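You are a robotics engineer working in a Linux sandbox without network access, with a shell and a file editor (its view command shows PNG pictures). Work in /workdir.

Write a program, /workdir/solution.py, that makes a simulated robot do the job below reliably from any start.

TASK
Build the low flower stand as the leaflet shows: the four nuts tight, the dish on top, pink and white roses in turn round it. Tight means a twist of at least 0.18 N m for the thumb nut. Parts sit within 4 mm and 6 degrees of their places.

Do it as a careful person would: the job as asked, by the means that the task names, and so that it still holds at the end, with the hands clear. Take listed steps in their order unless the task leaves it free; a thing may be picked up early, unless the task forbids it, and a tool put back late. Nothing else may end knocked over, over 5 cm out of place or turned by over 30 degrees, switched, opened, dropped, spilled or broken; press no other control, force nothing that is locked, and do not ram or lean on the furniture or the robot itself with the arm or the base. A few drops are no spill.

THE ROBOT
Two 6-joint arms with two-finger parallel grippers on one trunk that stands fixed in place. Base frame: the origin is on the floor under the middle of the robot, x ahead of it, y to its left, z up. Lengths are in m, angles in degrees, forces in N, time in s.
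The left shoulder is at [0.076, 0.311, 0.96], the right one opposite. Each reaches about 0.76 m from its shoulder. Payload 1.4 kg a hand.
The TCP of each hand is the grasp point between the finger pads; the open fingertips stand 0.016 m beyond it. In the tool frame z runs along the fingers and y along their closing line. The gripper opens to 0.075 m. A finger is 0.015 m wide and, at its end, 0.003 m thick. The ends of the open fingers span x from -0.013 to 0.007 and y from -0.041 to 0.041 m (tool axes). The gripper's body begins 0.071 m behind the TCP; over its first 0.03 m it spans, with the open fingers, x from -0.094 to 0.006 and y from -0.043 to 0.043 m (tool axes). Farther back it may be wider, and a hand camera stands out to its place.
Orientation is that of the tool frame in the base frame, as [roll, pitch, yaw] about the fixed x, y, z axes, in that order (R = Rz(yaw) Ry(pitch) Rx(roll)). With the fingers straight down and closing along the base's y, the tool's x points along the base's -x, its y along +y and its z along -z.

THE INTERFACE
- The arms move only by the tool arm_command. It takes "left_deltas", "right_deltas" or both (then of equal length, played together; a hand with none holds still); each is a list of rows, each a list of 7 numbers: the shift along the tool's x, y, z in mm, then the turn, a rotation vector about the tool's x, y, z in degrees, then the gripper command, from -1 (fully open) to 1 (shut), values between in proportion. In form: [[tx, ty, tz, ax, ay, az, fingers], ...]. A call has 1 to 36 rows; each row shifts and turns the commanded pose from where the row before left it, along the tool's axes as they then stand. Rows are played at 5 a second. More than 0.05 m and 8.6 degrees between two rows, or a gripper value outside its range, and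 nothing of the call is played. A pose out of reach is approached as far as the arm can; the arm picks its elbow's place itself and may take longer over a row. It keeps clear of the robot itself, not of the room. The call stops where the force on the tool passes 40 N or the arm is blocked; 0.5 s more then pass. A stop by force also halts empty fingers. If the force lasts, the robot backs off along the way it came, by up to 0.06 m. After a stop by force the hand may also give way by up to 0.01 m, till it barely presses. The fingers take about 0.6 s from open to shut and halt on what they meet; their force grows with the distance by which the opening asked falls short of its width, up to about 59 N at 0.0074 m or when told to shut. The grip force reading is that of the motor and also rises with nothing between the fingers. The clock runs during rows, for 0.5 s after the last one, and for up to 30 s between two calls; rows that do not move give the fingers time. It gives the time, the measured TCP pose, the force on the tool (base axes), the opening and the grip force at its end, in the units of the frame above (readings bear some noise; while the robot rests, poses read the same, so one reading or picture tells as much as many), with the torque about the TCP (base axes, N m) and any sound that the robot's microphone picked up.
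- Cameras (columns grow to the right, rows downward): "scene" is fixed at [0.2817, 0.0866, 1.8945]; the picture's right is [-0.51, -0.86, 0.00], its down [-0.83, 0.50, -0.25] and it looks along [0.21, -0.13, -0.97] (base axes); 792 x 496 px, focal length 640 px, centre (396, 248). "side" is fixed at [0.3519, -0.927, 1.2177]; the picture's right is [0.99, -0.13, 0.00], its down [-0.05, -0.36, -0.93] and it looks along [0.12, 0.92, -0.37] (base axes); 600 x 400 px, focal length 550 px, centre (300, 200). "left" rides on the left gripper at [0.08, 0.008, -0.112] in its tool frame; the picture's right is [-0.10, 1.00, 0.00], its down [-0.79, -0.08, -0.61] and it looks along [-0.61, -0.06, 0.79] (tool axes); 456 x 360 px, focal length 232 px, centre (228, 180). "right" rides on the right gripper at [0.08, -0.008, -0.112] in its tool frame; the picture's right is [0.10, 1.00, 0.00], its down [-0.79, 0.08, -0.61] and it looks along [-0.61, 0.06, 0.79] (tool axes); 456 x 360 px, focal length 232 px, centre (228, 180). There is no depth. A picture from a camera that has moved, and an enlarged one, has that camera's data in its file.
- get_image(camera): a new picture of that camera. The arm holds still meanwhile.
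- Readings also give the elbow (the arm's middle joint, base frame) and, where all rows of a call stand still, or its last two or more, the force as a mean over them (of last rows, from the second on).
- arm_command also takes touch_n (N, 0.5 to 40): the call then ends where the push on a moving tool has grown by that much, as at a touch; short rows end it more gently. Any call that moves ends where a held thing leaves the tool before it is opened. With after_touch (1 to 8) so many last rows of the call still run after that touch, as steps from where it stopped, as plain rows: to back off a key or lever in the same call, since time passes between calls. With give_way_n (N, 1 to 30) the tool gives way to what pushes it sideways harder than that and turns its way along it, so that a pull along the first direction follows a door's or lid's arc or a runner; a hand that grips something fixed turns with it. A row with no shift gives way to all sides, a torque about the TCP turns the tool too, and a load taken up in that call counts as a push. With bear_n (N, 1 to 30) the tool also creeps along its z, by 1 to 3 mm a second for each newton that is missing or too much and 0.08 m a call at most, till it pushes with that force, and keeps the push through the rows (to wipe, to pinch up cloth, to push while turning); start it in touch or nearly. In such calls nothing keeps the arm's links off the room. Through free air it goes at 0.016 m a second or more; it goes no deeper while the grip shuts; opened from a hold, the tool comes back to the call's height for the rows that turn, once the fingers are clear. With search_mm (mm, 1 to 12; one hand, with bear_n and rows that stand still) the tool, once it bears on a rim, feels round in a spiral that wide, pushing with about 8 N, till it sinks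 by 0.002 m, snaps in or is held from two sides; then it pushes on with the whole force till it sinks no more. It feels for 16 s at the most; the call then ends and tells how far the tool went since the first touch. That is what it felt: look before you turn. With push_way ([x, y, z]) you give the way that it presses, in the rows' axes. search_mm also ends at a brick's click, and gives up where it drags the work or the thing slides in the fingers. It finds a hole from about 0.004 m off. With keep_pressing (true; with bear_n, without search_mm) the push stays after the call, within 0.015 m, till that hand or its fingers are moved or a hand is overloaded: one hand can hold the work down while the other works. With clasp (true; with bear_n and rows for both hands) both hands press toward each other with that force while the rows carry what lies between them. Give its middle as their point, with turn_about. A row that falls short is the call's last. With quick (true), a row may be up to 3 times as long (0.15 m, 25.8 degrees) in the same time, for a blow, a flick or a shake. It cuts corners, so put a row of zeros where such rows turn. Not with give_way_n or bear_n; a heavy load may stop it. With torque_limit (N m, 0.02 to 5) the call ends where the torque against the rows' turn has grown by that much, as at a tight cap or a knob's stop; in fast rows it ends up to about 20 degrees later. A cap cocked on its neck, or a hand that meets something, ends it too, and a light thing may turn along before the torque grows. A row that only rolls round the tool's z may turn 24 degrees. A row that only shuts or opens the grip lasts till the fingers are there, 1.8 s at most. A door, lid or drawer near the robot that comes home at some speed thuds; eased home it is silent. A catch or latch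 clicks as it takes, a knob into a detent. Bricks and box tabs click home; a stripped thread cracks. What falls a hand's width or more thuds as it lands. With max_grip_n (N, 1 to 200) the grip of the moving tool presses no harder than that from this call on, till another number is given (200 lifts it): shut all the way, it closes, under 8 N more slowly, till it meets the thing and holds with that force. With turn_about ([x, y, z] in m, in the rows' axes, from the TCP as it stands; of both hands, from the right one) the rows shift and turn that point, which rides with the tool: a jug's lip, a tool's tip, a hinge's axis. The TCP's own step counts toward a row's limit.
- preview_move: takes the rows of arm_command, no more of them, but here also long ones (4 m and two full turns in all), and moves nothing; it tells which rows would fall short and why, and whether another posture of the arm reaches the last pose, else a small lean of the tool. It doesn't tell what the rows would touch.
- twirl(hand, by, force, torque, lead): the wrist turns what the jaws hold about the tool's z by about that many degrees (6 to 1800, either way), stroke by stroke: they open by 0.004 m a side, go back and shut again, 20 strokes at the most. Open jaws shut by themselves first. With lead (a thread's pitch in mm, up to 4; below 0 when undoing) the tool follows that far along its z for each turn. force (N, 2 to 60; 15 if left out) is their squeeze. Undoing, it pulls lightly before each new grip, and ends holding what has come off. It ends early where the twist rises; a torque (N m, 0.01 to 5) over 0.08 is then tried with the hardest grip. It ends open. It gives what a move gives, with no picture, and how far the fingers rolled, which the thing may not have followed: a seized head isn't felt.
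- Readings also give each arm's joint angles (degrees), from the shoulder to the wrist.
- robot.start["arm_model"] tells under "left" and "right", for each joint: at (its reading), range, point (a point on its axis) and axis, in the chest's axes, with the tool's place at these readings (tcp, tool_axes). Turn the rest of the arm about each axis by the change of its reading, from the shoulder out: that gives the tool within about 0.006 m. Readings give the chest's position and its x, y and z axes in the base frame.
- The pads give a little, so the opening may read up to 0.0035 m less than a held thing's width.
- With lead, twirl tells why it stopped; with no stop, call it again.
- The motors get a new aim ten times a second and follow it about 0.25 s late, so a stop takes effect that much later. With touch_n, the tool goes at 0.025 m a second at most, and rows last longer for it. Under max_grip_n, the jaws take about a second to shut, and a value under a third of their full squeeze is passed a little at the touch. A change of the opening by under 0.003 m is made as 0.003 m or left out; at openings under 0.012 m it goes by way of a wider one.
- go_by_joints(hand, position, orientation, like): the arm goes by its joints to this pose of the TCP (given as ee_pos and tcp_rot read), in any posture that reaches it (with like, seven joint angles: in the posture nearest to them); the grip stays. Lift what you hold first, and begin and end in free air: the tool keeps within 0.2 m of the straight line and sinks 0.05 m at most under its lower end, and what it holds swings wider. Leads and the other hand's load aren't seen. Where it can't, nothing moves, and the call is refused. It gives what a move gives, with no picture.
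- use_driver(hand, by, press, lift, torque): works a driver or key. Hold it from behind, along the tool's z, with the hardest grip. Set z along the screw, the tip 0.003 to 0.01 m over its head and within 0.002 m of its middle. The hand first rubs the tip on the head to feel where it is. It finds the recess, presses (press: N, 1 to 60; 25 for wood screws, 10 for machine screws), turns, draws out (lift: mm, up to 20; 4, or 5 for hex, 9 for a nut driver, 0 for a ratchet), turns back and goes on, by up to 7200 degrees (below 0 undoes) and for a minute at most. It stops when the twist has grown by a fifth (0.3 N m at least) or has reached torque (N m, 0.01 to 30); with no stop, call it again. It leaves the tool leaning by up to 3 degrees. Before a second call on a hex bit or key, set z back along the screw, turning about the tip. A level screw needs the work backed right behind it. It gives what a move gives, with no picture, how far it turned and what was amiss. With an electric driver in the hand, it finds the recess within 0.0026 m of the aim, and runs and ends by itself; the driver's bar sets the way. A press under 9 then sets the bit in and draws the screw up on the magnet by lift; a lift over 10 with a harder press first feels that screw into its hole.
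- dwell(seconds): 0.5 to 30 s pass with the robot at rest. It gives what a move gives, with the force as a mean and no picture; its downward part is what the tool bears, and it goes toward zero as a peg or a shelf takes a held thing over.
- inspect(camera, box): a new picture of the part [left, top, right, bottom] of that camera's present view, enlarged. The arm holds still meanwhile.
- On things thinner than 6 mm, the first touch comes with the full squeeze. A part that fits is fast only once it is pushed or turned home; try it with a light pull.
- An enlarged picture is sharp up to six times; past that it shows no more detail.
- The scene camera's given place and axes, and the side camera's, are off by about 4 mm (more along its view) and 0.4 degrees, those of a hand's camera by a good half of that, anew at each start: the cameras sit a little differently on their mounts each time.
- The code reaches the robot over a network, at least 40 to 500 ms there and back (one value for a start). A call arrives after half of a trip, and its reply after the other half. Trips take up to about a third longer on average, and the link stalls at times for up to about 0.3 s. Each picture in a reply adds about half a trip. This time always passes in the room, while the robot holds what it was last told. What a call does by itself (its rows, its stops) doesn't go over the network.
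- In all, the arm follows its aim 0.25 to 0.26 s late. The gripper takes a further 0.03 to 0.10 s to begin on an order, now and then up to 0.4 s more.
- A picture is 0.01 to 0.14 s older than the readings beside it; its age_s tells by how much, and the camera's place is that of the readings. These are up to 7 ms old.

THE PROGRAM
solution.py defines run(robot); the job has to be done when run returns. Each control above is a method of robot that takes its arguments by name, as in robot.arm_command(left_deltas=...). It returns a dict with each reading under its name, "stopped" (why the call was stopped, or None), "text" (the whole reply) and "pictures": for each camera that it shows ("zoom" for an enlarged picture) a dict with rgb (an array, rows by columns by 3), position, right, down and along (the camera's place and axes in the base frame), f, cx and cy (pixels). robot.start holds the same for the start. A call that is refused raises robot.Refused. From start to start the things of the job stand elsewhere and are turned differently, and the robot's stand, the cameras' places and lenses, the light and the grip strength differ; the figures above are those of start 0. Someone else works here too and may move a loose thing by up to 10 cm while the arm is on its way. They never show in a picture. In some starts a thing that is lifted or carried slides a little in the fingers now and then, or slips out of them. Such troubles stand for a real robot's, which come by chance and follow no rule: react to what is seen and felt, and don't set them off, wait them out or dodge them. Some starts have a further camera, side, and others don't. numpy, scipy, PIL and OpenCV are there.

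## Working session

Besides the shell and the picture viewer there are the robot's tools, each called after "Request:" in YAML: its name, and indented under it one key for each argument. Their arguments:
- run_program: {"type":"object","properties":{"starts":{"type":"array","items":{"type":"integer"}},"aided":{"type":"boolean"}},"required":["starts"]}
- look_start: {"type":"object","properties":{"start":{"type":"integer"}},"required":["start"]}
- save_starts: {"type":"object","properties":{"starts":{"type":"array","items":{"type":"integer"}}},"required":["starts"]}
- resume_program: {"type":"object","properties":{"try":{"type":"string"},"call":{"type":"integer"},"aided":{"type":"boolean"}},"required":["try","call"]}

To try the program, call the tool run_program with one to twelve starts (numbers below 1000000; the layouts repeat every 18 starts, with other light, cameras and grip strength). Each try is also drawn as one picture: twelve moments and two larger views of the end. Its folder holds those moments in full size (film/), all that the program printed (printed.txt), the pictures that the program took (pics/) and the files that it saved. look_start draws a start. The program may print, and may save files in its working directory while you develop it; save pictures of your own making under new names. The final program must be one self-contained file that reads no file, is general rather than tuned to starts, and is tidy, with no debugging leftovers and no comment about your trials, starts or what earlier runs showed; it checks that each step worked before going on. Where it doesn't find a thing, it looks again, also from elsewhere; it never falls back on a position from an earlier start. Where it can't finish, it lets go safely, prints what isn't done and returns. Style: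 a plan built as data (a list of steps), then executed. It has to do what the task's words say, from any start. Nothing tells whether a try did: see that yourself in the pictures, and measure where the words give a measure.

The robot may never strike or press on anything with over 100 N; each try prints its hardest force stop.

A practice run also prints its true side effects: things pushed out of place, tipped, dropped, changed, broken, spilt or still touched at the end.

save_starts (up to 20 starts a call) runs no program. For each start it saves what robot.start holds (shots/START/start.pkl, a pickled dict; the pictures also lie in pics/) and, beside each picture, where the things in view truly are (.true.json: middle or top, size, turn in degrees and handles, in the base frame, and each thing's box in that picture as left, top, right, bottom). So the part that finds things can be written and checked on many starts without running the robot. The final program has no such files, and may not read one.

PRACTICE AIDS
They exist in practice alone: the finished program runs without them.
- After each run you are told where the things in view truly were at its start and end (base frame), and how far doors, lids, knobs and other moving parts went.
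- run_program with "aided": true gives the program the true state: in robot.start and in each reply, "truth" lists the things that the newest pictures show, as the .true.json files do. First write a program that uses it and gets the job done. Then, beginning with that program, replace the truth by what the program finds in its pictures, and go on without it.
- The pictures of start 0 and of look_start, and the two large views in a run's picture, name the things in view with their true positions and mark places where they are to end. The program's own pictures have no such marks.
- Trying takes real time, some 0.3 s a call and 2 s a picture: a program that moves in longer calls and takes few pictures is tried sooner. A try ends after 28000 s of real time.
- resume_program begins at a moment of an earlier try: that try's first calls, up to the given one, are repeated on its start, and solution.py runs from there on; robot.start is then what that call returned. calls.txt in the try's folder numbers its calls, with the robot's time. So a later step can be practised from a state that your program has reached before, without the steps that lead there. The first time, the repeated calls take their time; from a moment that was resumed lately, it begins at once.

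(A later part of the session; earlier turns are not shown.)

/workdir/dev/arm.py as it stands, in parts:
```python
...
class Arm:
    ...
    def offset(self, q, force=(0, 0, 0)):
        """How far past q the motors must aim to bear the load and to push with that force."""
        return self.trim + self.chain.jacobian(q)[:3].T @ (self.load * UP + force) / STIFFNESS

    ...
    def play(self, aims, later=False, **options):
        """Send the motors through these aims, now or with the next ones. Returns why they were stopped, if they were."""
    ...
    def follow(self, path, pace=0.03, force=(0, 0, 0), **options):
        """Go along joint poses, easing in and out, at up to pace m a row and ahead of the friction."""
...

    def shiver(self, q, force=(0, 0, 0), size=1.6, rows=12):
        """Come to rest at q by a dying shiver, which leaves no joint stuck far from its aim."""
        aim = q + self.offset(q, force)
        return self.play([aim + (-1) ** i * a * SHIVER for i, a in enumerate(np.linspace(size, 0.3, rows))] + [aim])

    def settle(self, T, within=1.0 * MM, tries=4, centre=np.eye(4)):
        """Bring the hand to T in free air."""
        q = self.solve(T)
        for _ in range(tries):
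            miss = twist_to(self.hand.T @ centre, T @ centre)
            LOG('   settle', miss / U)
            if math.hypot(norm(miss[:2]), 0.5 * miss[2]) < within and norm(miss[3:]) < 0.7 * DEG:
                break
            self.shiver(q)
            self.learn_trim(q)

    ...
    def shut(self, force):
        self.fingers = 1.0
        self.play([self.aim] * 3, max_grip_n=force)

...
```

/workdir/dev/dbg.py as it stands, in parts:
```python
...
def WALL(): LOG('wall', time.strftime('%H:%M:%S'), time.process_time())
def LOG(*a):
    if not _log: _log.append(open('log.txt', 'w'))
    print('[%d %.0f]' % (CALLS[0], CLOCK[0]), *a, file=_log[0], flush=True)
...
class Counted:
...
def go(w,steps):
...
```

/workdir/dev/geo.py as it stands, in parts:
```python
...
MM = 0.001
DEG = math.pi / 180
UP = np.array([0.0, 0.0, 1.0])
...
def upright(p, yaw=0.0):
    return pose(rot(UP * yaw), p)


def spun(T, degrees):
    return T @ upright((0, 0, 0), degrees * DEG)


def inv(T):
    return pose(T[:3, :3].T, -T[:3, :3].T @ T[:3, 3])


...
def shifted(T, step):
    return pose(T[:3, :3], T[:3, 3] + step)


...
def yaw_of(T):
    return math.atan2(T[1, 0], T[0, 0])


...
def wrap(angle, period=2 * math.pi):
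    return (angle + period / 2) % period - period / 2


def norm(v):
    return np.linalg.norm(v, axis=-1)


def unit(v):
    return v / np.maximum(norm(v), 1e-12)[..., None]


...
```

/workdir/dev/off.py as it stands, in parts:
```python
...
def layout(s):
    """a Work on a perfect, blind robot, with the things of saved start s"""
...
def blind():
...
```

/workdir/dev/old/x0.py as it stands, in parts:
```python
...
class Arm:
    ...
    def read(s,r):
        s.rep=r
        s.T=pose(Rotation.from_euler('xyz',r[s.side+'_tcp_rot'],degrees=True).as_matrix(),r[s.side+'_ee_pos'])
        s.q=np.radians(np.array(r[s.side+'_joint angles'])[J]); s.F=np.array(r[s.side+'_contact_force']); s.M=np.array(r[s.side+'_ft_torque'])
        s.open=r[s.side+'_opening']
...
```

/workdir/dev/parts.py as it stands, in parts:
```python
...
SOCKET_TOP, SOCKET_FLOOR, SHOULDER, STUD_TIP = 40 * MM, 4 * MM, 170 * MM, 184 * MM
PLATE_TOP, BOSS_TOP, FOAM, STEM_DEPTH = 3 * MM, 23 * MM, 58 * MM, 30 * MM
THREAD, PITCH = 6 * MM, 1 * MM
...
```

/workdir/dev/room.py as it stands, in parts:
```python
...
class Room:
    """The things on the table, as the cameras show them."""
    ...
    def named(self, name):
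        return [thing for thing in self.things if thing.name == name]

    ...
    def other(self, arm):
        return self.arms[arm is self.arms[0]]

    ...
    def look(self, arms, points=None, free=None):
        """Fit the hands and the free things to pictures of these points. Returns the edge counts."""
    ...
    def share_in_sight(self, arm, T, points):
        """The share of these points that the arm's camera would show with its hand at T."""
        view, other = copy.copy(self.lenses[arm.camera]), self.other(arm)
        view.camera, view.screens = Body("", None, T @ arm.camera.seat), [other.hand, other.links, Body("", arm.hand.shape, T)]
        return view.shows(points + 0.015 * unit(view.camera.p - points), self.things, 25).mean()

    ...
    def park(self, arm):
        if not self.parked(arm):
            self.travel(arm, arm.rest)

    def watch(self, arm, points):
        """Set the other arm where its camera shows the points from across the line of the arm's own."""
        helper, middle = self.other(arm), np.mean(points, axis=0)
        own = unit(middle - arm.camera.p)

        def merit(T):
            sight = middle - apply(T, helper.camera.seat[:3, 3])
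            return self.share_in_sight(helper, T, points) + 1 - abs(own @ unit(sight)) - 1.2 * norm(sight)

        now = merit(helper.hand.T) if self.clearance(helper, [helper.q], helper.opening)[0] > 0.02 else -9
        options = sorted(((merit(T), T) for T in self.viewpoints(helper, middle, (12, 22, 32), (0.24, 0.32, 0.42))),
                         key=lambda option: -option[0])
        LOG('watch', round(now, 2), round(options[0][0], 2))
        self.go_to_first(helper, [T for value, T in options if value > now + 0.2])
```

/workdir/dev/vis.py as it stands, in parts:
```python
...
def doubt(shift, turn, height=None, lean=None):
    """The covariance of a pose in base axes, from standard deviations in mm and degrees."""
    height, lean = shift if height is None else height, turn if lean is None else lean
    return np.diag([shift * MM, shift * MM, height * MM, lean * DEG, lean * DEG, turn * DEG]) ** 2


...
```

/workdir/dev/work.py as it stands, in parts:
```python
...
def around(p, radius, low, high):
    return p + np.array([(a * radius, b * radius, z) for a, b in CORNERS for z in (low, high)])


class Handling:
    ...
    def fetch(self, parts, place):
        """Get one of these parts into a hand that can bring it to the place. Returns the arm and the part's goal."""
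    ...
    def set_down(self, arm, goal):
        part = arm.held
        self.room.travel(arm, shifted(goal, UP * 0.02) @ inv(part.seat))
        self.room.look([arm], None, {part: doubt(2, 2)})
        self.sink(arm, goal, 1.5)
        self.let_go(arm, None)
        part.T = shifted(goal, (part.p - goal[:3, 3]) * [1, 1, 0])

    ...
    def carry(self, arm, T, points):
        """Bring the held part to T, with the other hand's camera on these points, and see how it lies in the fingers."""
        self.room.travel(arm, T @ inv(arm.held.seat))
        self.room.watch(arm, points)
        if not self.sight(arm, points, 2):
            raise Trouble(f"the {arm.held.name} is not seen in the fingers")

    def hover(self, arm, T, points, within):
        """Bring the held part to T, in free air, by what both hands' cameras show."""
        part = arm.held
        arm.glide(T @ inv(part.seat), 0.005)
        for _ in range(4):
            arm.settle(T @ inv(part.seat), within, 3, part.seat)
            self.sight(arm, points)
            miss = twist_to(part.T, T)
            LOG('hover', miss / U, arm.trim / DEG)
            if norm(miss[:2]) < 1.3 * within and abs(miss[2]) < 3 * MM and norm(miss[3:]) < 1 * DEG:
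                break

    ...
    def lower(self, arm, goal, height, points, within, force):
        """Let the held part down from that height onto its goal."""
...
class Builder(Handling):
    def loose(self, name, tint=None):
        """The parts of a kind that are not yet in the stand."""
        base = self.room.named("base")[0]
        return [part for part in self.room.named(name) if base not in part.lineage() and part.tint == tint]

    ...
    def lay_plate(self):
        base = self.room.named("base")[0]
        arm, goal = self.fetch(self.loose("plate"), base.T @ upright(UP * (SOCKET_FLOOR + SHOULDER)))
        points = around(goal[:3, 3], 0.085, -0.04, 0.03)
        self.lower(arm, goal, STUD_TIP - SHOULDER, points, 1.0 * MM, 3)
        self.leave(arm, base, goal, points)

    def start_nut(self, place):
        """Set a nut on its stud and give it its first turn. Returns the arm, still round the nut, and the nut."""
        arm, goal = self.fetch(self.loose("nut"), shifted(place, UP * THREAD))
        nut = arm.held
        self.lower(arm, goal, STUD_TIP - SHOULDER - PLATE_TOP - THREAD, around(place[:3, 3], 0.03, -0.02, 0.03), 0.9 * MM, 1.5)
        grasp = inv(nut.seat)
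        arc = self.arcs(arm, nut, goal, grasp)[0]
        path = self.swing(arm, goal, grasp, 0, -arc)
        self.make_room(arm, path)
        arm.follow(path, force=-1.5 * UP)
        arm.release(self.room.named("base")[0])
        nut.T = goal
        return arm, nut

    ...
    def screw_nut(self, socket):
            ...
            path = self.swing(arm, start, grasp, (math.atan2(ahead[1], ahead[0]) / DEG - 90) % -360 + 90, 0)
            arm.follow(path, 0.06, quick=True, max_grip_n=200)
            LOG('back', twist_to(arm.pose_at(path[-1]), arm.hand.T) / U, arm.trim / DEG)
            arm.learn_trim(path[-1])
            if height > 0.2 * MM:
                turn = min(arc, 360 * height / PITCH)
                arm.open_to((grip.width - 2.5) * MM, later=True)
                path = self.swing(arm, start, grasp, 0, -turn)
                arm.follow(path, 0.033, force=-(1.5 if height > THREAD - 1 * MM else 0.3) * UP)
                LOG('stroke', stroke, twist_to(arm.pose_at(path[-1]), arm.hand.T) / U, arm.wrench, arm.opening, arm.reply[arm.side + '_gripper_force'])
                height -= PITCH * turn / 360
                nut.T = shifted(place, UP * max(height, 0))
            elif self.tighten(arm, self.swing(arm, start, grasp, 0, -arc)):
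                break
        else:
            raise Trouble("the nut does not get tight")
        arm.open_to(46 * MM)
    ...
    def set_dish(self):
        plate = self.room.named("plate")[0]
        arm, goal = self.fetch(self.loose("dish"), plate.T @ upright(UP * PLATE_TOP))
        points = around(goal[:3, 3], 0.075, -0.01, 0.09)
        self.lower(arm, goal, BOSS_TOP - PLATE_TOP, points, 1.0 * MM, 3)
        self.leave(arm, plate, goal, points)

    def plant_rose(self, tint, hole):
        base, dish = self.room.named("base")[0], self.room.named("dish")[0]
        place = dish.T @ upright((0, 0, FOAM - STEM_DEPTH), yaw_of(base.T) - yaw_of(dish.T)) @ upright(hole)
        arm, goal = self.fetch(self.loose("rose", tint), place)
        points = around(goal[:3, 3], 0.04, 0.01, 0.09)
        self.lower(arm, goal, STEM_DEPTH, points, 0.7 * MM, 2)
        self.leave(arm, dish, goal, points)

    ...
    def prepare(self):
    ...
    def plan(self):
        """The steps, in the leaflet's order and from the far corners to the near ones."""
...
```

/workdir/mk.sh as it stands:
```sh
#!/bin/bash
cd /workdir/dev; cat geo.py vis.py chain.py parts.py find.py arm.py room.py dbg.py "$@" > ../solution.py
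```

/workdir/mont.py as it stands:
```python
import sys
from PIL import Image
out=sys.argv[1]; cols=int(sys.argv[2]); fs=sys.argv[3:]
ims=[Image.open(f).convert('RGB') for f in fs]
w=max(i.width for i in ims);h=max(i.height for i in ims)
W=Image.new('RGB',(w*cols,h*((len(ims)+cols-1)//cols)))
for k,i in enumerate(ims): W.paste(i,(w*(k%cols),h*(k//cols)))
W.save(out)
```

```bash
cd /workdir; grep -v -e ' lock ' -e '   settle' -e route -e ' back ' -e watch runs/025*/log.txt | cut -c1-200 | head -150
```

```text
[163 0] wall 07:19:43 0.274961505
[164 0] redness [ 2.66 18.85  0.97 10.92  0.92 10.28  1.13 10.35]
[164 0] CHECKPOINT a nut
[165 0] review dish 156/174 base 199/238 rose rack 69/69 post rack 0/0 nut 0/0 nut 0/0 nut 8/17 nut 0/0 []
[165 0] fetch nut right 0.462 [0.39 0.17 0.74] 50.0
[168 388] look [('nut', [(43, 38)], array([-0.32,  0.69,  0.  , -0.  , -0.  , -0.  ]))]
[170 390] look [('nut', [(40, 35)], array([ 0.55, -0.7 ,  0.  , -0.  , -0.  , -0.  ]))]
[171 392] settle miss [ 0.31 -0.51 -0.85  0.02  0.04 -0.2 ] [0. 0. 0. 0. 0. 0.]
[172 395] shut 0.0243 22.4 [-1.27 -3.77 -1.43 -0.47  0.25 -0.3 ]
[178 427] look [('nut', [(29, 24), (31, 31)], array([ 0.7 , -0.29,  0.85, -0.38, -1.03, -0.  ]))]
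[183 438] look [('nut', [(62, 50), (30, 17)], array([-0.52,  0.85,  0.13,  1.93,  0.83,  0.01]))]
[183 438] hover [ 1.96 -1.13  0.34 -2.05 -0.62  0.27] [-0.13  0.27 -0.92  0.69  0.19 -0.14]
[188 449] look [('nut', [(62, 55), (29, 14)], array([-0.13, -0.01,  0.07,  0.7 ,  0.04,  0.  ]))]
[188 449] hover [-0.78  1.14 -0.16 -0.77  0.06  0.06] [-0.11  0.52 -0.47  0.37  0.15 -0.1 ]
[193 460] look [('nut', [(61, 56), (30, 18)], array([ 0.2 ,  0.42, -0.12, -0.16,  0.08, -0.  ]))]
[193 460] hover [ 0.14 -0.72 -3.61  0.18  0.01  0.02] [-0.08  0.51 -0.51  0.29  0.1  -0.06]
[198 472] look [('nut', [(61, 54), (30, 18)], array([ 0.36,  0.13, -0.07, -0.07, -0.43, -0.  ]))]
[198 472] hover [ 1.01 -0.04  2.35  0.26  0.1  -0.19] [-0.1   0.69 -1.2   0.89  0.13  0.06]
[199 475] sunk [-0.9  -0.34 -0.21 -0.2   0.02  0.13]
[202 477] look [('nut', [(62, 56), (29, 20)], array([-0.33, -0.1 , -0.08,  1.35, -0.33, -0.  ]))]
[202 477] sits nut [-0.09  0.24  0.15  1.35 -0.13  0.11]
[204 488] arc right 50 67.86461101935085 90.0
[206 497] stroke 0 [-1.48  1.13 -1.25 -0.29  0.41  0.32] [-2.5  -1.4   0.8  -0.02 -0.06  0.04] 0.0242 11.3
[208 505] stroke 1 [-0.78  0.23 -0.23 -0.3   0.08  0.27] [-3.8  -2.4   1.3  -0.04 -0.01  0.03] 0.0242 11.4
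[210 514] stroke 2 [-0.58 -0.08  0.69 -0.29 -0.04  0.35] [-1.7  -0.8   0.1  -0.03  0.01  0.02] 0.024 10.9
[211 514] look [('nut', [(50, 47)], array([ 0.55,  0.27, -0.29, -0.7 , -0.57,  0.  ]))]
[211 514] height [ 0.55  0.27  4.96 -0.7  -0.57] 50 47
[213 523] stroke 3 [ 1.04  0.65  1.19 -0.02 -0.35  0.15] [-1.6  -1.7   0.3   0.01 -0.03  0.05] 0.0238 11.7
[215 531] stroke 4 [ 0.14 -0.05  1.6  -0.13 -0.3   0.29] [-3.2  -3.2  -0.5   0.    0.02  0.03] 0.0238 11.8
[217 539] stroke 5 [ 0.04 -0.14  0.3  -0.05 -0.12  0.3 ] [-2.9  -2.7   0.1  -0.02 -0.04  0.12] 0.024 12.2
[219 548] stroke 6 [ 0.54  0.26  0.56 -0.08  0.12  0.04] [-3.8  -3.6   0.    0.02 -0.03  0.01] 0.0238 15.4
[220 548] look [('nut', [(50, 47)], array([ 0.45,  0.27,  0.03, -0.95, -0.29,  0.  ]))]
[220 548] height [ 0.45  0.27  3.99 -0.95 -0.29] 50 47
[222 557] stroke 7 [-0.41  0.45 -0.95  0.12  0.09  0.4 ] [-1.3  -2.1   0.1  -0.02 -0.06  0.05] 0.0242 16.0
[224 565] stroke 8 [ 0.69  0.14  0.33  0.   -0.18  0.19] [1.3  0.4  0.7  0.02 0.   0.04] 0.0242 11.9
[226 574] stroke 9 [-0.    0.55  0.12 -0.15  0.1   0.29] [-3.1  -3.1   0.    0.   -0.08  0.02] 0.0242 11.6
[228 582] stroke 10 [-0.31  0.34 -0.55  0.   -0.18  0.29] [-1.8  -2.3  -0.3   0.02 -0.03  0.05] 0.0243 12.4
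[229 582] look [('nut', [(51, 46)], array([ 0.42,  0.19, -0.  , -0.63, -0.76,  0.  ]))]
[229 582] height [ 0.42  0.19  2.99 -0.63 -0.76] 51 46
[231 591] stroke 11 [-0.06  1.29 -0.98  0.23  0.02  0.28] [-2.3  -2.5   0.4   0.04 -0.06  0.04] 0.0246 13.2
[233 600] stroke 12 [-0.37  0.59 -0.29  0.2  -0.18  0.05] [-2.2  -3.    0.5   0.   -0.06  0.08] 0.0246 12.1
[235 608] stroke 13 [ 0.14  1.29 -0.31  0.07 -0.01  0.12] [-1.6  -2.6   0.    0.06 -0.01  0.08] 0.0246 16.8
[237 617] stroke 14 [-0.37  0.78  0.12  0.02 -0.43  0.18] [-3.7  -4.7   0.2   0.04 -0.01  0.06] 0.0246 17.1
[238 617] look [('nut', [(57, 52)], array([ 0.24,  0.48, -0.02, -0.5 , -1.05, -0.  ]))]
[238 617] height [ 0.24  0.48  1.97 -0.5  -1.05] 57 52
[240 626] stroke 15 [ 0.98  0.86  0.27  0.06 -0.25  0.09] [-3.4  -3.7  -0.5   0.05 -0.04  0.08] 0.0246 17.2
[242 634] stroke 16 [-1.03  1.68 -3.45 -0.    0.22  0.18] [-4.1  -3.5  -0.4   0.16 -0.03  0.06] 0.025 17.1
[244 643] stroke 17 [-0.32  1.47 -2.23  0.17  0.14  0.32] [-3.7  -3.3  -0.1   0.13 -0.03  0.06] 0.0248 15.7
[246 651] stroke 18 [-0.13  1.06  0.39  0.08 -0.37  0.27] [-2.5  -2.5  -0.2   0.03  0.02  0.07] 0.0246 16.3
[247 651] look [('nut', [(58, 56)], array([ 0.34,  0.64,  0.03, -0.69, -0.56, -0.  ]))]
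[247 651] height [ 0.34  0.64  1.   -0.69 -0.56] 58 56
[249 660] stroke 19 [ 0.36  0.14  0.83  0.09 -0.39  0.16] [-3.2  -3.8   0.2   0.   -0.02  0.04] 0.0246 16.7
[251 669] stroke 20 [-0.65  1.46 -0.99  0.26 -0.03  0.16] [-4.2  -3.7   0.8   0.05 -0.01  0.07] 0.0246 16.6
[253 677] stroke 21 [-0.74  1.26 -1.5   0.05 -0.04  0.12] [-3.6  -3.4  -0.3   0.01 -0.03  0.05] 0.0246 11.1
[255 685] stroke 22 [-0.83  1.16 -3.31  0.13  0.47  0.28] [-2.6  -2.9   0.1   0.04 -0.04  0.03] 0.0245 10.7
[256 685] look [('nut', [(36, 30)], array([ 0.19,  0.43, -0.03, -0.96, -0.38, -0.  ]))]
[256 685] height [ 0.19  0.43 -0.03 -0.96 -0.39] 36 30
[258 690]   twist [ 3.4  -0.2   2.4  -0.08  0.1   0.05] [ 0.36  1.1  -1.17  0.59  0.32  0.86] 0.0237
[259 692]   twist [ 2.4   0.4   1.9  -0.03  0.1   0.04] [ 0.41  1.01 -1.45  0.56  0.25  0.79] 0.0237
[260 692]   twist [-0.1  -2.1   1.8   0.02  0.07  0.11] [ 0.43  0.96 -1.79  0.45  0.29  0.71] 0.0237
[261 694]   twist [-1.3  -0.5   2.5  -0.04 -0.03  0.12] [ 1.11  0.64 -1.58  0.39  0.39  0.98] 0.0235
[262 694]   twist [ 1.5  -0.3   2.2   0.1   0.06  0.12] [ 0.78  0.76 -1.12  0.24  0.35  0.92] 0.0237
[263 695]   twist [ 0.6  -1.1   3.3   0.09  0.11  0.07] [ 0.58  0.73 -1.23  0.13  0.61  0.89] 0.0237
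[264 696]   twist [-0.8  -0.8  -0.3   0.17  0.04  0.1 ] [-0.38  0.26 -1.48  0.19  0.44  0.46] 0.0237
[265 697]   twist [-2.8  -1.4  -1.    0.12 -0.03  0.09] [-0.55  0.06 -1.15  0.32  0.18  0.97] 0.0237
[266 698]   twist [-2.1  -2.7  -0.5   0.1   0.05  0.18] [-0.86  0.07 -1.12  0.18  0.04  0.93] 0.0235
[267 699]   twist [-3.2  -2.9  -1.8   0.02 -0.04  0.17] [-0.98  0.09 -0.84  0.01  0.45  1.61] 0.0234
[268 700]   twist [-2.6  -2.2  -1.6  -0.04  0.03  0.25] [-0.88  0.23 -0.65 -0.18  0.34  1.64] 0.0234
[269 701]   twist [-3.6  -4.2  -2.    0.04  0.04  0.39] [-1.13  0.23 -0.46 -0.3   0.71  1.58] 0.0232
[270 703]   shivered [-3.8  -5.1  -1.6   0.13 -0.12  0.21] [-0.93  0.23 -0.61 -0.43  0.57  0.99]
[272 708]   twist [ 3.9  -0.5   0.3  -0.03  0.1   0.54] [ 0.88  0.93 -3.84  0.36 -0.42  2.01] 0.0232
[273 710]   shivered [ 0.4  -0.6  -0.4   0.04  0.    0.34] [ 0.78  1.03 -4.15  0.31 -0.3   1.79]
[276 714] look [('nut', [(71, 66)], array([-0.12,  0.12,  0.6 ,  0.54, -0.23,  0.  ]))]
[276 714] height [-0.12  0.12  0.57  0.54 -0.22] 71 66
[276 714] DONE a nut 714
[276 714] CHECKPOINT the dish
[277 714] review dish 2/2 base 281/325 rose rack 65/65 post rack 63/84 nut 11/17 nut 6/17 nut 8/17 []
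[277 714] fetch dish right 1.0809855367665144 [ 0.66 -0.22  0.74] 50.0
[280 720] look [('dish', [(207, 164)], array([ 0.53,  0.68, -0.  , -0.  ,  0.  , -0.04]))]
[282 723] look [('dish', [(217, 161)], array([-0.11,  0.46, -0.  , -0.  ,  0.  , -0.06]))]
[283 725] settle miss [ 0.3   0.25  2.27  0.13 -0.26  0.  ] [-0.06  1.09 -1.2   0.27  0.36  0.07]
[284 727] shut 0.0394 59.6 [ 0.2   0.24  2.02  0.14 -0.26  0.  ]
[289 742] look [('dish', [(244, 166)], array([-0.94, -0.15, -2.94, -0.62,  0.17,  0.47]))]
[295 754] look [('dish', [(243, 150)], array([-0.03,  0.43,  0.37,  0.35, -0.03,  0.22]))]
[295 754] hover [ 0.26 -0.24 -0.27 -0.33  0.02 -0.28] [-0.21  0.19 -0.35 -0.11  0.25  0.07]
[296 759] sunk [ 0.68 -2.58 -1.4  -0.15  0.08 -0.18]
[299 761] look [('dish', [(217, 170), (251, 176)], array([ 0.78, -0.43,  2.19,  0.12, -0.06, -0.58]))]
[299 761] sits dish [-1.04  0.47  0.4  -0.09  0.07 -0.83]
[303 766] look [('dish', [(211, 180), (254, 186)], array([ 0.38, -0.73, -0.09, -0.04, -0.  , -0.01]))]
[303 766] left dish (465, 366) [-0.66 -0.26  0.31 -0.13  0.07 -0.84]
[303 766] DONE the dish 52
[303 766] CHECKPOINT a pink rose
[304 766] review base 267/312 rose rack 10/10 post rack 63/84 nut 4/13 nut 5/17 nut 0/0 []
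[304 766] fetch rose left 0.6487011752446952 [ 0.42 -0.17  0.75] 65.0
[307 787] look [('rose', [(22, 17)], array([-0.1 ,  0.32, -0.  , -0.13, -0.09, -0.  ]))]
[309 790] look [('rose', [(31, 20)], array([ 0.2 , -0.06, -0.  ,  0.  , -0.17,  0.  ]))]
[314 806] settle miss [-0.07 -0.45  0.56 -0.23 -0.12  0.12] [-0.03  0.27 -0.79  0.47  0.02 -0.42]
[315 808] shut 0.0371 11.3 [-0.18 -0.54  0.52 -0.23 -0.12  0.11]
[322 856] look [('rose', [(83, 55), (29, 24)], array([-2.29,  0.16,  1.1 , -1.85,  1.43, -0.01]))]
[328 869] look [('rose', [(72, 52), (11, 8)], array([-0.02,  0.02,  0.03, -0.19, -0.05, -0.  ]))]
[328 869] hover [-1.04 -1.48 -0.43  0.16  0.13 -0.23] [-0.13  0.22 -0.15 -0.01 -0.04 -0.09]
[333 880] look [('rose', [(74, 47), (12, 9)], array([ 0.06, -0.08,  0.01,  0.03, -0.02, -0.  ]))]
[333 880] hover [ 0.82  0.63 -2.78  0.14  0.1  -0.04] [-0.12  0.33 -0.04 -0.13 -0.12  0.08]
[338 892] look [('rose', [(72, 47), (11, 8)], array([ 0.03,  0.01, -0.01, -0.07, -0.01, -0.  ]))]
[338 892] hover [-0.25  0.76 -1.16  0.21  0.11  0.06] [-0.06  0.43 -0.07 -0.17  0.09 -0.04]
[339 897] sunk [ 1.7  -1.36  3.12 -0.2  -0.62  0.15]
[342 899] look [('rose', [(47, 32), (2, 1)], array([ 0.41, -0.8 ,  0.09,  0.2 ,  0.09,  0.  ]))]
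[342 899] sits rose [ 1.69 -0.96  3.93  0.16 -0.72 -0.2 ]
[349 914] look [('rose', [(73, 48), (10, 5)], array([-0.45,  1.09, -0.1 , -0.24, -0.36, -0.  ]))]
[349 914] hover [-0.21 -1.81  0.17  0.28  0.43 -0.15] [-0.06  0.24 -0.3  -0.06 -0.09 -0.04]
[354 925] look [('rose', [(73, 47), (9, 4)], array([-0.03,  0.06,  0.05, -0.12,  0.01,  0.  ]))]
[354 925] hover [ 0.38 -1.04  0.89  0.08 -0.23 -0.05] [-0.17  0.51 -0.36 -0.11  0.02  0.09]
[357 930] look [('rose', [(74, 49), (11, 6)], array([-0.04,  0.12, -0.06, -0.05, -0.11,  0.  ]))]
[357 930] hover [-0.69 -0.48 -1.5   0.15  0.16 -0.09] [-0.18  0.52 -0.29 -0.14  0.    0.13]
[358 935] sunk [ 1.1  -1.27  3.98 -0.11 -0.47  0.03]
[361 937] look [('rose', [(46, 27), (1, 0)], array([ 0.38, -0.63,  0.03,  0.47,  0.02,  0.  ]))]
[361 937] sits rose [ 0.26  0.67  3.93  0.96 -0.26 -0.17]
[367 949] look [('rose', [(73, 51), (13, 11)], array([-0.07, -0.02,  0.11, -0.5 ,  0.12,  0.  ]))]
[367 949] hover [ 1.01  0.76 -0.36  0.53 -0.27  0.05] [-0.08  0.32 -0.02 -0.47 -0.14  0.06]
[371 957] look [('rose', [(72, 49), (10, 7)], array([-0.08,  0.22, -0.06,  0.05, -0.01,  0.  ]))]
[371 957] hover [-0.1  -0.97 -0.17 -0.1   0.06  0.08] [-0.03  0.44 -0.12 -0.48 -0.18  0.1 ]
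[376 969] look [('rose', [(74, 49), (11, 8)], array([-0.01,  0.01, -0.01,  0.16,  0.01,  0.  ]))]
[376 969] hover [-0.62 -0.15 -1.99  0.07  0.09 -0.01] [-0.09  0.57 -0.06 -0.52 -0.07  0.2 ]
[377 974] sunk [ 1.36 -1.55  3.35 -0.24 -0.84  0.12]
[380 976] look [('rose', [(46, 27), (0, 0)], array([-0.04,  0.05,  0.08,  0.31,  0.11,  0.  ]))]
[380 976] sits rose [-0.37  1.87  4.03  0.91 -0.12 -0.2 ]
[387 992] look [('rose', [(73, 45), (8, 7)], array([ 0.35, -0.68,  0.12, -0.09, -0.03,  0.  ]))]
[387 992] hover [ 0.2   1.36  0.46  0.21 -0.04  0.12] [-0.    0.38 -0.05 -0.5  -0.06  0.15]
[390 996] look [('rose', [(73, 50), (7, 6)], array([ 0.03,  0.06, -0.  , -0.03, -0.12, -0.  ]))]
[390 996] hover [-0.31  0.33  0.79  0.07  0.21  0.21] [ 0.    0.37 -0.15 -0.38  0.    0.11]
[391 1002] sunk [ 1.27  1.26  2.91  0.09 -0.37  0.19]
[394 1004] look [('rose', [(46, 31), (0, 0)], array([ 0.22, -0.08, -0.15,  0.07, -0.24, -0.  ]))]
[394 1004] sits rose [ 0.3   1.96  4.01  0.45 -0.58  0.09]
[401 1019] look [('rose', [(74, 52), (15, 12)], array([ 0.12, -0.36,  0.09, -0.04,  0.17, -0.  ]))]
[401 1019] hover [-0.61  0.07 -3.47  0.13  0.08  0.12] [ 0.05  0.61  0.18 -0.71 -0.12  0.14]
[404 1024] look [('rose', [(73, 48), (9, 8)], array([ 0.04,  0.07, -0.01, -0.16, -0.23, -0.  ]))]
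[404 1024] hover [-0.44 -0.68  1.13  0.09  0.19  0.04] [ 0.04  0.59  0.13 -0.67 -0.12  0.11]
[405 1029] sunk [ 2.65  0.89  3.28 -0.19 -0.67  0.11]
[408 1031] look [('rose', [(46, 30), (0, 0)], array([ 0.01, -0.12,  0.08,  0.39,  0.23,  0.  ]))]
[408 1031] sits rose [ 0.56  0.81  4.18  0.59 -0.12  0.08]
[409 1035] TROUBLE the rose does not go onto its place
[413 1051] review base 369/450 rose rack 87/87 post rack 63/84 nut 12/17 nut 6/17 nut 8/17 []
[417 1067] look [('rose', [(79, 52), (22, 15)], array([-0.22,  0.45, -0.02,  0.13,  0.11,  0.  ]))]
[422 1077] look [('rose', [(72, 55), (16, 11)], array([-0.03,  0.1 , -0.07,  0.3 ,  0.06,  0.  ]))]
[422 1077] hover [-0.35 -0.67 -1.22 -0.33  0.19 -0.03] [ 0.1   0.83 -0.05 -0.64 -0.33  0.05]
[423 1082] sunk [ 1.19 -1.43  3.39 -0.3  -0.48  0.26]
[426 1084] look [('rose', [(46, 34), (6, 4)], array([ 0.18, -0.43,  0.15, -0.05, -0.01, -0.  ]))]
[426 1084] sits rose [ 0.55  0.32  4.06 -0.   -0.4   0.07]
[433 1099] look [('rose', [(73, 53), (12, 8)], array([-0.06,  0.38, -0.03,  0.09, -0.05, -0.  ]))]
[433 1099] hover [ 0.01 -0.08  0.3  -0.05 -0.04  0.04] [ 0.18  0.61 -0.05 -0.66 -0.32 -0.04]
```

```bash
cd /workdir; grep -e 'sits rose' -e sunk runs/025*/log.txt | cut -c1-100 | tail -42 | paste - - ; ls runs/025*/d*_look.jpg | wc -l; ls runs/025*/ | grep look | sed -n '16,24p'
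```

```text
[199 475] sunk [-0.9  -0.34 -0.21 -0.2   0.02  0.13]	[296 759] sunk [ 0.68 -2.58 -1.4  -0.15  0.08 -0.18]
[339 897] sunk [ 1.7  -1.36  3.12 -0.2  -0.62  0.15]	[342 899] sits rose [ 1.69 -0.96  3.93  0.16 -0.72 -0.2 ]
[358 935] sunk [ 1.1  -1.27  3.98 -0.11 -0.47  0.03]	[361 937] sits rose [ 0.26  0.67  3.93  0.96 -0.26 -0.17]
[377 974] sunk [ 1.36 -1.55  3.35 -0.24 -0.84  0.12]	[380 976] sits rose [-0.37  1.87  4.03  0.91 -0.12 -0.2 ]
[391 1002] sunk [ 1.27  1.26  2.91  0.09 -0.37  0.19]	[394 1004] sits rose [ 0.3   1.96  4.01  0.45 -0.58  0.09]
[405 1029] sunk [ 2.65  0.89  3.28 -0.19 -0.67  0.11]	[408 1031] sits rose [ 0.56  0.81  4.18  0.59 -0.12  0.08]
[423 1082] sunk [ 1.19 -1.43  3.39 -0.3  -0.48  0.26]	[426 1084] sits rose [ 0.55  0.32  4.06 -0.   -0.4   0.07]
[434 1105] sunk [ 1.03  1.85  3.19 -0.02 -0.05  0.06]	[437 1106] sits rose [ 0.69  1.13  3.94 -0.35 -0.32 -0.23]
[445 1127] sunk [ 0.39 -0.92  3.73 -0.19 -0.58  0.21]	[448 1129] sits rose [-0.72  2.19  4.17  0.87 -0.08 -0.03]
[453 1141] sunk [ 0.1  -1.49  3.5  -0.29 -0.34  0.04]	[456 1142] sits rose [-0.06  1.42  4.09 -0.02 -0.64 -0.18]
[467 1168] sunk [ 1.19  0.94  3.04 -0.03 -0.51  0.21]	[470 1170] sits rose [-0.3   1.02  3.98  0.2  -0.41  0.01]
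[487 1222] sunk [ 1.06 -1.67  3.86 -0.3  -0.78 -0.05]	[490 1224] sits rose [ 0.42  0.69  4.2   0.33 -0.46 -0.16]
[498 1244] sunk [ 1.28  0.7   3.28 -0.04 -0.54  0.07]	[501 1246] sits rose [-0.4   1.28  4.54  0.33 -0.16 -0.09]
[507 1261] sunk [-0.36 -1.6   4.   -0.32 -0.5   0.14]	[510 1262] sits rose [-0.3   1.91  4.91  0.57  0.1  -0.1 ]
[516 1277] sunk [ 1.49  1.17  3.4   0.02 -0.49  0.17]	[519 1279] sits rose [ 0.75  1.22  4.33  0.1  -0.37 -0.06]
[524 1290] sunk [ 1.47  0.88  2.93  0.14 -0.65  0.1 ]	[527 1292] sits rose [-0.43  0.94  4.63  0.26 -0.02 -0.04]
[559 1384] sunk [ 0.4  -0.25  4.15 -0.2  -0.47  0.23]	[562 1385] sits rose [ 0.16  1.71  4.68  0.01 -0.47  0.02]
[573 1411] sunk [ 1.44  1.04  3.82  0.09 -0.53  0.3 ]	[576 1413] sits rose [ 0.24  2.    4.67  0.53 -0.35  0.11]
[584 1433] sunk [ 0.49  1.74  3.67 -0.04 -0.52 -0.06]	[587 1435] sits rose [-0.36  1.99  4.63  0.07 -0.28 -0.04]
[596 1453] sunk [ 1.07 -0.17  3.63 -0.13 -0.73 -0.11]	[599 1455] sits rose [-0.46  1.77  4.59  0.68  0.03 -0.15]
[607 1476] sunk [ 0.29 -1.    4.34 -0.07 -0.3   0.32]	[610 1478] sits rose [-0.19  1.04  5.01  0.39  0.17  0.23]
82
d016_look.jpg
d017_look.jpg
d018_look.jpg
d019_look.jpg
d020_look.jpg
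d021_look.jpg
d022_look.jpg
d023_look.jpg
d024_look.jpg
```

```bash
cd /workdir; python3 mont.py /tmp/m.png 1 runs/025*/d0{17,18,22,82}_look.jpg; python3 -c "
import cv2;i=cv2.imread('/tmp/m.png');print(i.shape);cv2.imwrite('/tmp/m.png',cv2.resize(i,None,fx=.7,fy=.7,interpolation=cv2.INTER_AREA))"
```

```text
(2880, 1824, 3)
```

View /tmp/m.png

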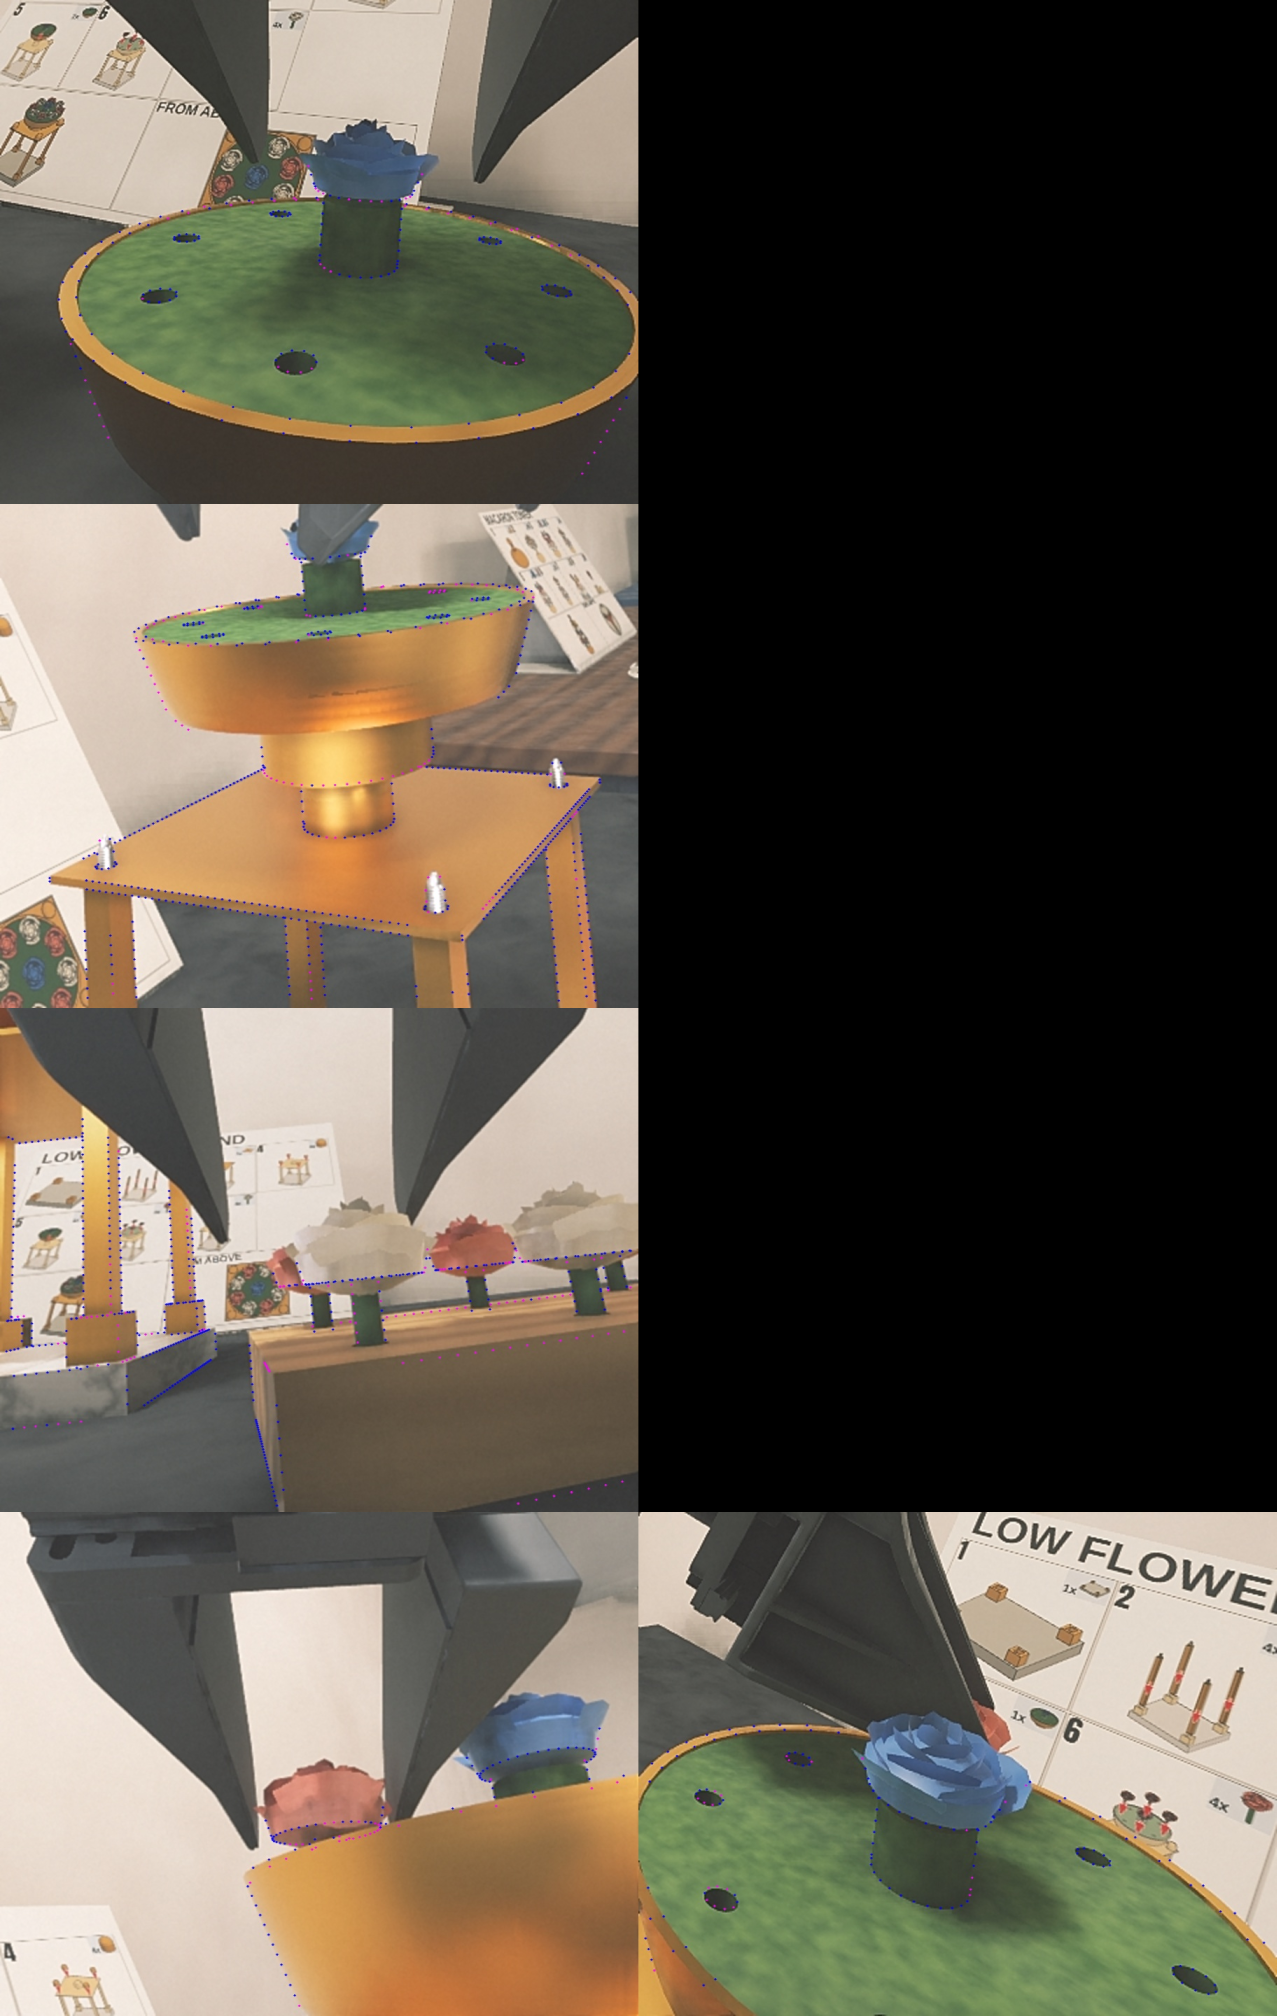

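```bash
cd /workdir
python3 - <<'EOF'
p='/workdir/dev/parts.py';s=open(p).read()
s=s.replace("58 * MM, 30 * MM","58 * MM, 26 * MM");open(p,'w').write(s)
p='/workdir/dev/arm.py';s=open(p).read()
s=s.replace("self.play([self.aim] * 3, max_grip_n=force)","self.play([self.q + self.offset(self.q)] * 3, max_grip_n=force)")
s=s.replace("0.5 * miss[2]) < within","0.3 * miss[2]) < within").replace("size=1.6, rows=12","size=1.6, rows=10")
open(p,'w').write(s)
p='/workdir/dev/room.py';s=open(p).read()
s=s.replace('''        own = unit(middle - arm.camera.p)
''','''        own = unit(middle - arm.camera.p)
        points = np.vstack([points, arm.held.p + np.outer(np.linspace(-0.01, 0.02, 12), UP)])
''').replace("return self.share_in_sight(helper, T, points) + 1 -","return 2 * self.share_in_sight(helper, T, points) + 1 -")
open(p,'w').write(s)
p='/workdir/dev/work.py';s=open(p).read()
s=s.replace("abs(miss[2]) < 3 * MM and norm(miss[3:]) < 1 * DEG","abs(miss[2]) < 3.5 * MM and norm(miss[3:]) < 1.3 * DEG")
s=s.replace('''        part = arm.held
        self.carry(arm, shifted(goal, UP * (height + 0.012)), points)
        for _ in range(5):
            self.hover(arm, shifted(goal, UP * (height + 3 * MM)), points, within)''','''        part = arm.held
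        for _ in range(4):
            self.hover(arm, shifted(goal, UP * (height + 4 * MM)), points, within)''')
s=s.replace('''        self.lower(arm, goal, STUD_TIP - SHOULDER, points, 1.0 * MM, 3)''','''        self.carry(arm, shifted(goal, UP * 0.028), points)
        self.lower(arm, goal, STUD_TIP - SHOULDER, points, 1.0 * MM, 3)''')
s=s.replace('''        nut = arm.held
        self.lower(arm, goal, STUD_TIP - SHOULDER - PLATE_TOP - THREAD, around(place[:3, 3], 0.03, -0.02, 0.03), 0.9 * MM, 1.5)''','''        nut, points = arm.held, around(place[:3, 3], 0.03, -0.02, 0.03)
        self.carry(arm, shifted(goal, UP * 0.02), points)
        self.lower(arm, goal, STUD_TIP - SHOULDER - PLATE_TOP - THREAD, points, 1.0 * MM, 1.5)''')
s=s.replace('''        self.lower(arm, goal, BOSS_TOP''','''        self.carry(arm, shifted(goal, UP * 0.034), points)
        self.lower(arm, goal, BOSS_TOP''')
s=s.replace('''        base, dish = self.room.named("base")[0], self.room.named("dish")[0]
        place = dish.T @ upright((0, 0, FOAM - STEM_DEPTH), yaw_of(base.T) - yaw_of(dish.T)) @ upright(hole)
        arm, goal = self.fetch(self.loose("rose", tint), place)
        points = around(goal[:3, 3], 0.04, 0.01, 0.09)
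        self.lower(arm, goal, STEM_DEPTH, points, 0.7 * MM, 2)
''','''        room, dish = self.room, self.room.named("dish")[0]
        turn = round((yaw_of(room.named("base")[0].T) - yaw_of(dish.T)) / (45 * DEG)) * 45
        arm, goal = self.fetch(self.loose("rose", tint), spun(dish.T, turn) @ upright(hole + UP * (FOAM - STEM_DEPTH)))
        seat, points = inv(dish.T) @ goal, around(goal[:3, 3], 0.04, 0.01, 0.09)
        self.carry(arm, shifted(goal, UP * (STEM_DEPTH + 0.012)), points)
        room.look([arm, room.other(arm)], around(dish.p, 0.085, -0.02, 0.09), {dish: doubt(0.5, 1.0, 0.01, 0.01)})
        goal = dish.T @ seat
        LOG('dish', dish.p, wrap(yaw_of(dish.T) - yaw_of(room.named("base")[0].T), 45 * DEG) / DEG)
        self.lower(arm, goal, STEM_DEPTH, points, 1.0 * MM, 2)
''')
s=s.replace("arm.follow(path, 0.033, force=-(1.5 if height > THREAD - 1 * MM else 0.3) * UP)","starting = height > THREAD - 1 * MM\n                arm.follow(path, 0.033 if starting else 0.05, force=-(1.5 if starting else 0.3) * UP, quick=not starting)")
open(p,'w').write(s)
EOF
cat > dev/e10.py <<'EOF'
def run(robot):
    robot=Counted(robot);WALL()
    w=Builder(Room(robot));w.prepare()
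    go(w,w.plan())
EOF
cat > /tmp/t3.py <<'EOF'
exec(open('/workdir/dev/off.py').read())
blind()
for s in map(int,sys.argv[1:]):
    w,f=layout(s);w.prepare=lambda:[w.room.park(a) for a in w.room.arms]
    w.prepare();go(w,w.plan());print(s,round(f.t))
print(''.join(l for l in open('/tmp/log.txt') if 'FAIL' in l or 'TROU' in l))
EOF
./mk.sh work.py e10.py; export OMP_NUM_THREADS=1; python3 /tmp/t3.py 2 5 2>&1 | tail
```

```text
  File "/workdir/solution.py", line 1341, in go
    checkpoint(w,name);t=CLOCK[0]
    ~~~~~~~~~~^^^^^^^^
  File "/workdir/solution.py", line 1311, in checkpoint
    open('ck%d.pkl' % CALLS[0], 'wb').write(dumps(w)); LOG('CHECKPOINT', note)
                                            ~~~~~^^^
  File "/workdir/solution.py", line 1305, in dumps
    f = io.BytesIO(); _P(f).dump(o); return f.getvalue()
                      ~~~~~~~~~~^^^
_pickle.PicklingError: Can't pickle <function <lambda> at 0x7faa0efaf9c0>: attribute lookup <lambda> on __main__ failed
```

```bash
cd /workdir; sed -i 's/w,f=layout(s);w.prepare=.*/w,f=layout(s)/; s/w.prepare();go/[w.room.park(a) for a in w.room.arms];go/' /tmp/t3.py; export OMP_NUM_THREADS=1; python3 /tmp/t3.py 2 5 2>&1 | tail; df -h /workdir | tail -1; du -sh runs
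```

```text
2 1860
5 1948

/dev/vda        252G  2.6G   79G   4% /
1.1G	runs
```

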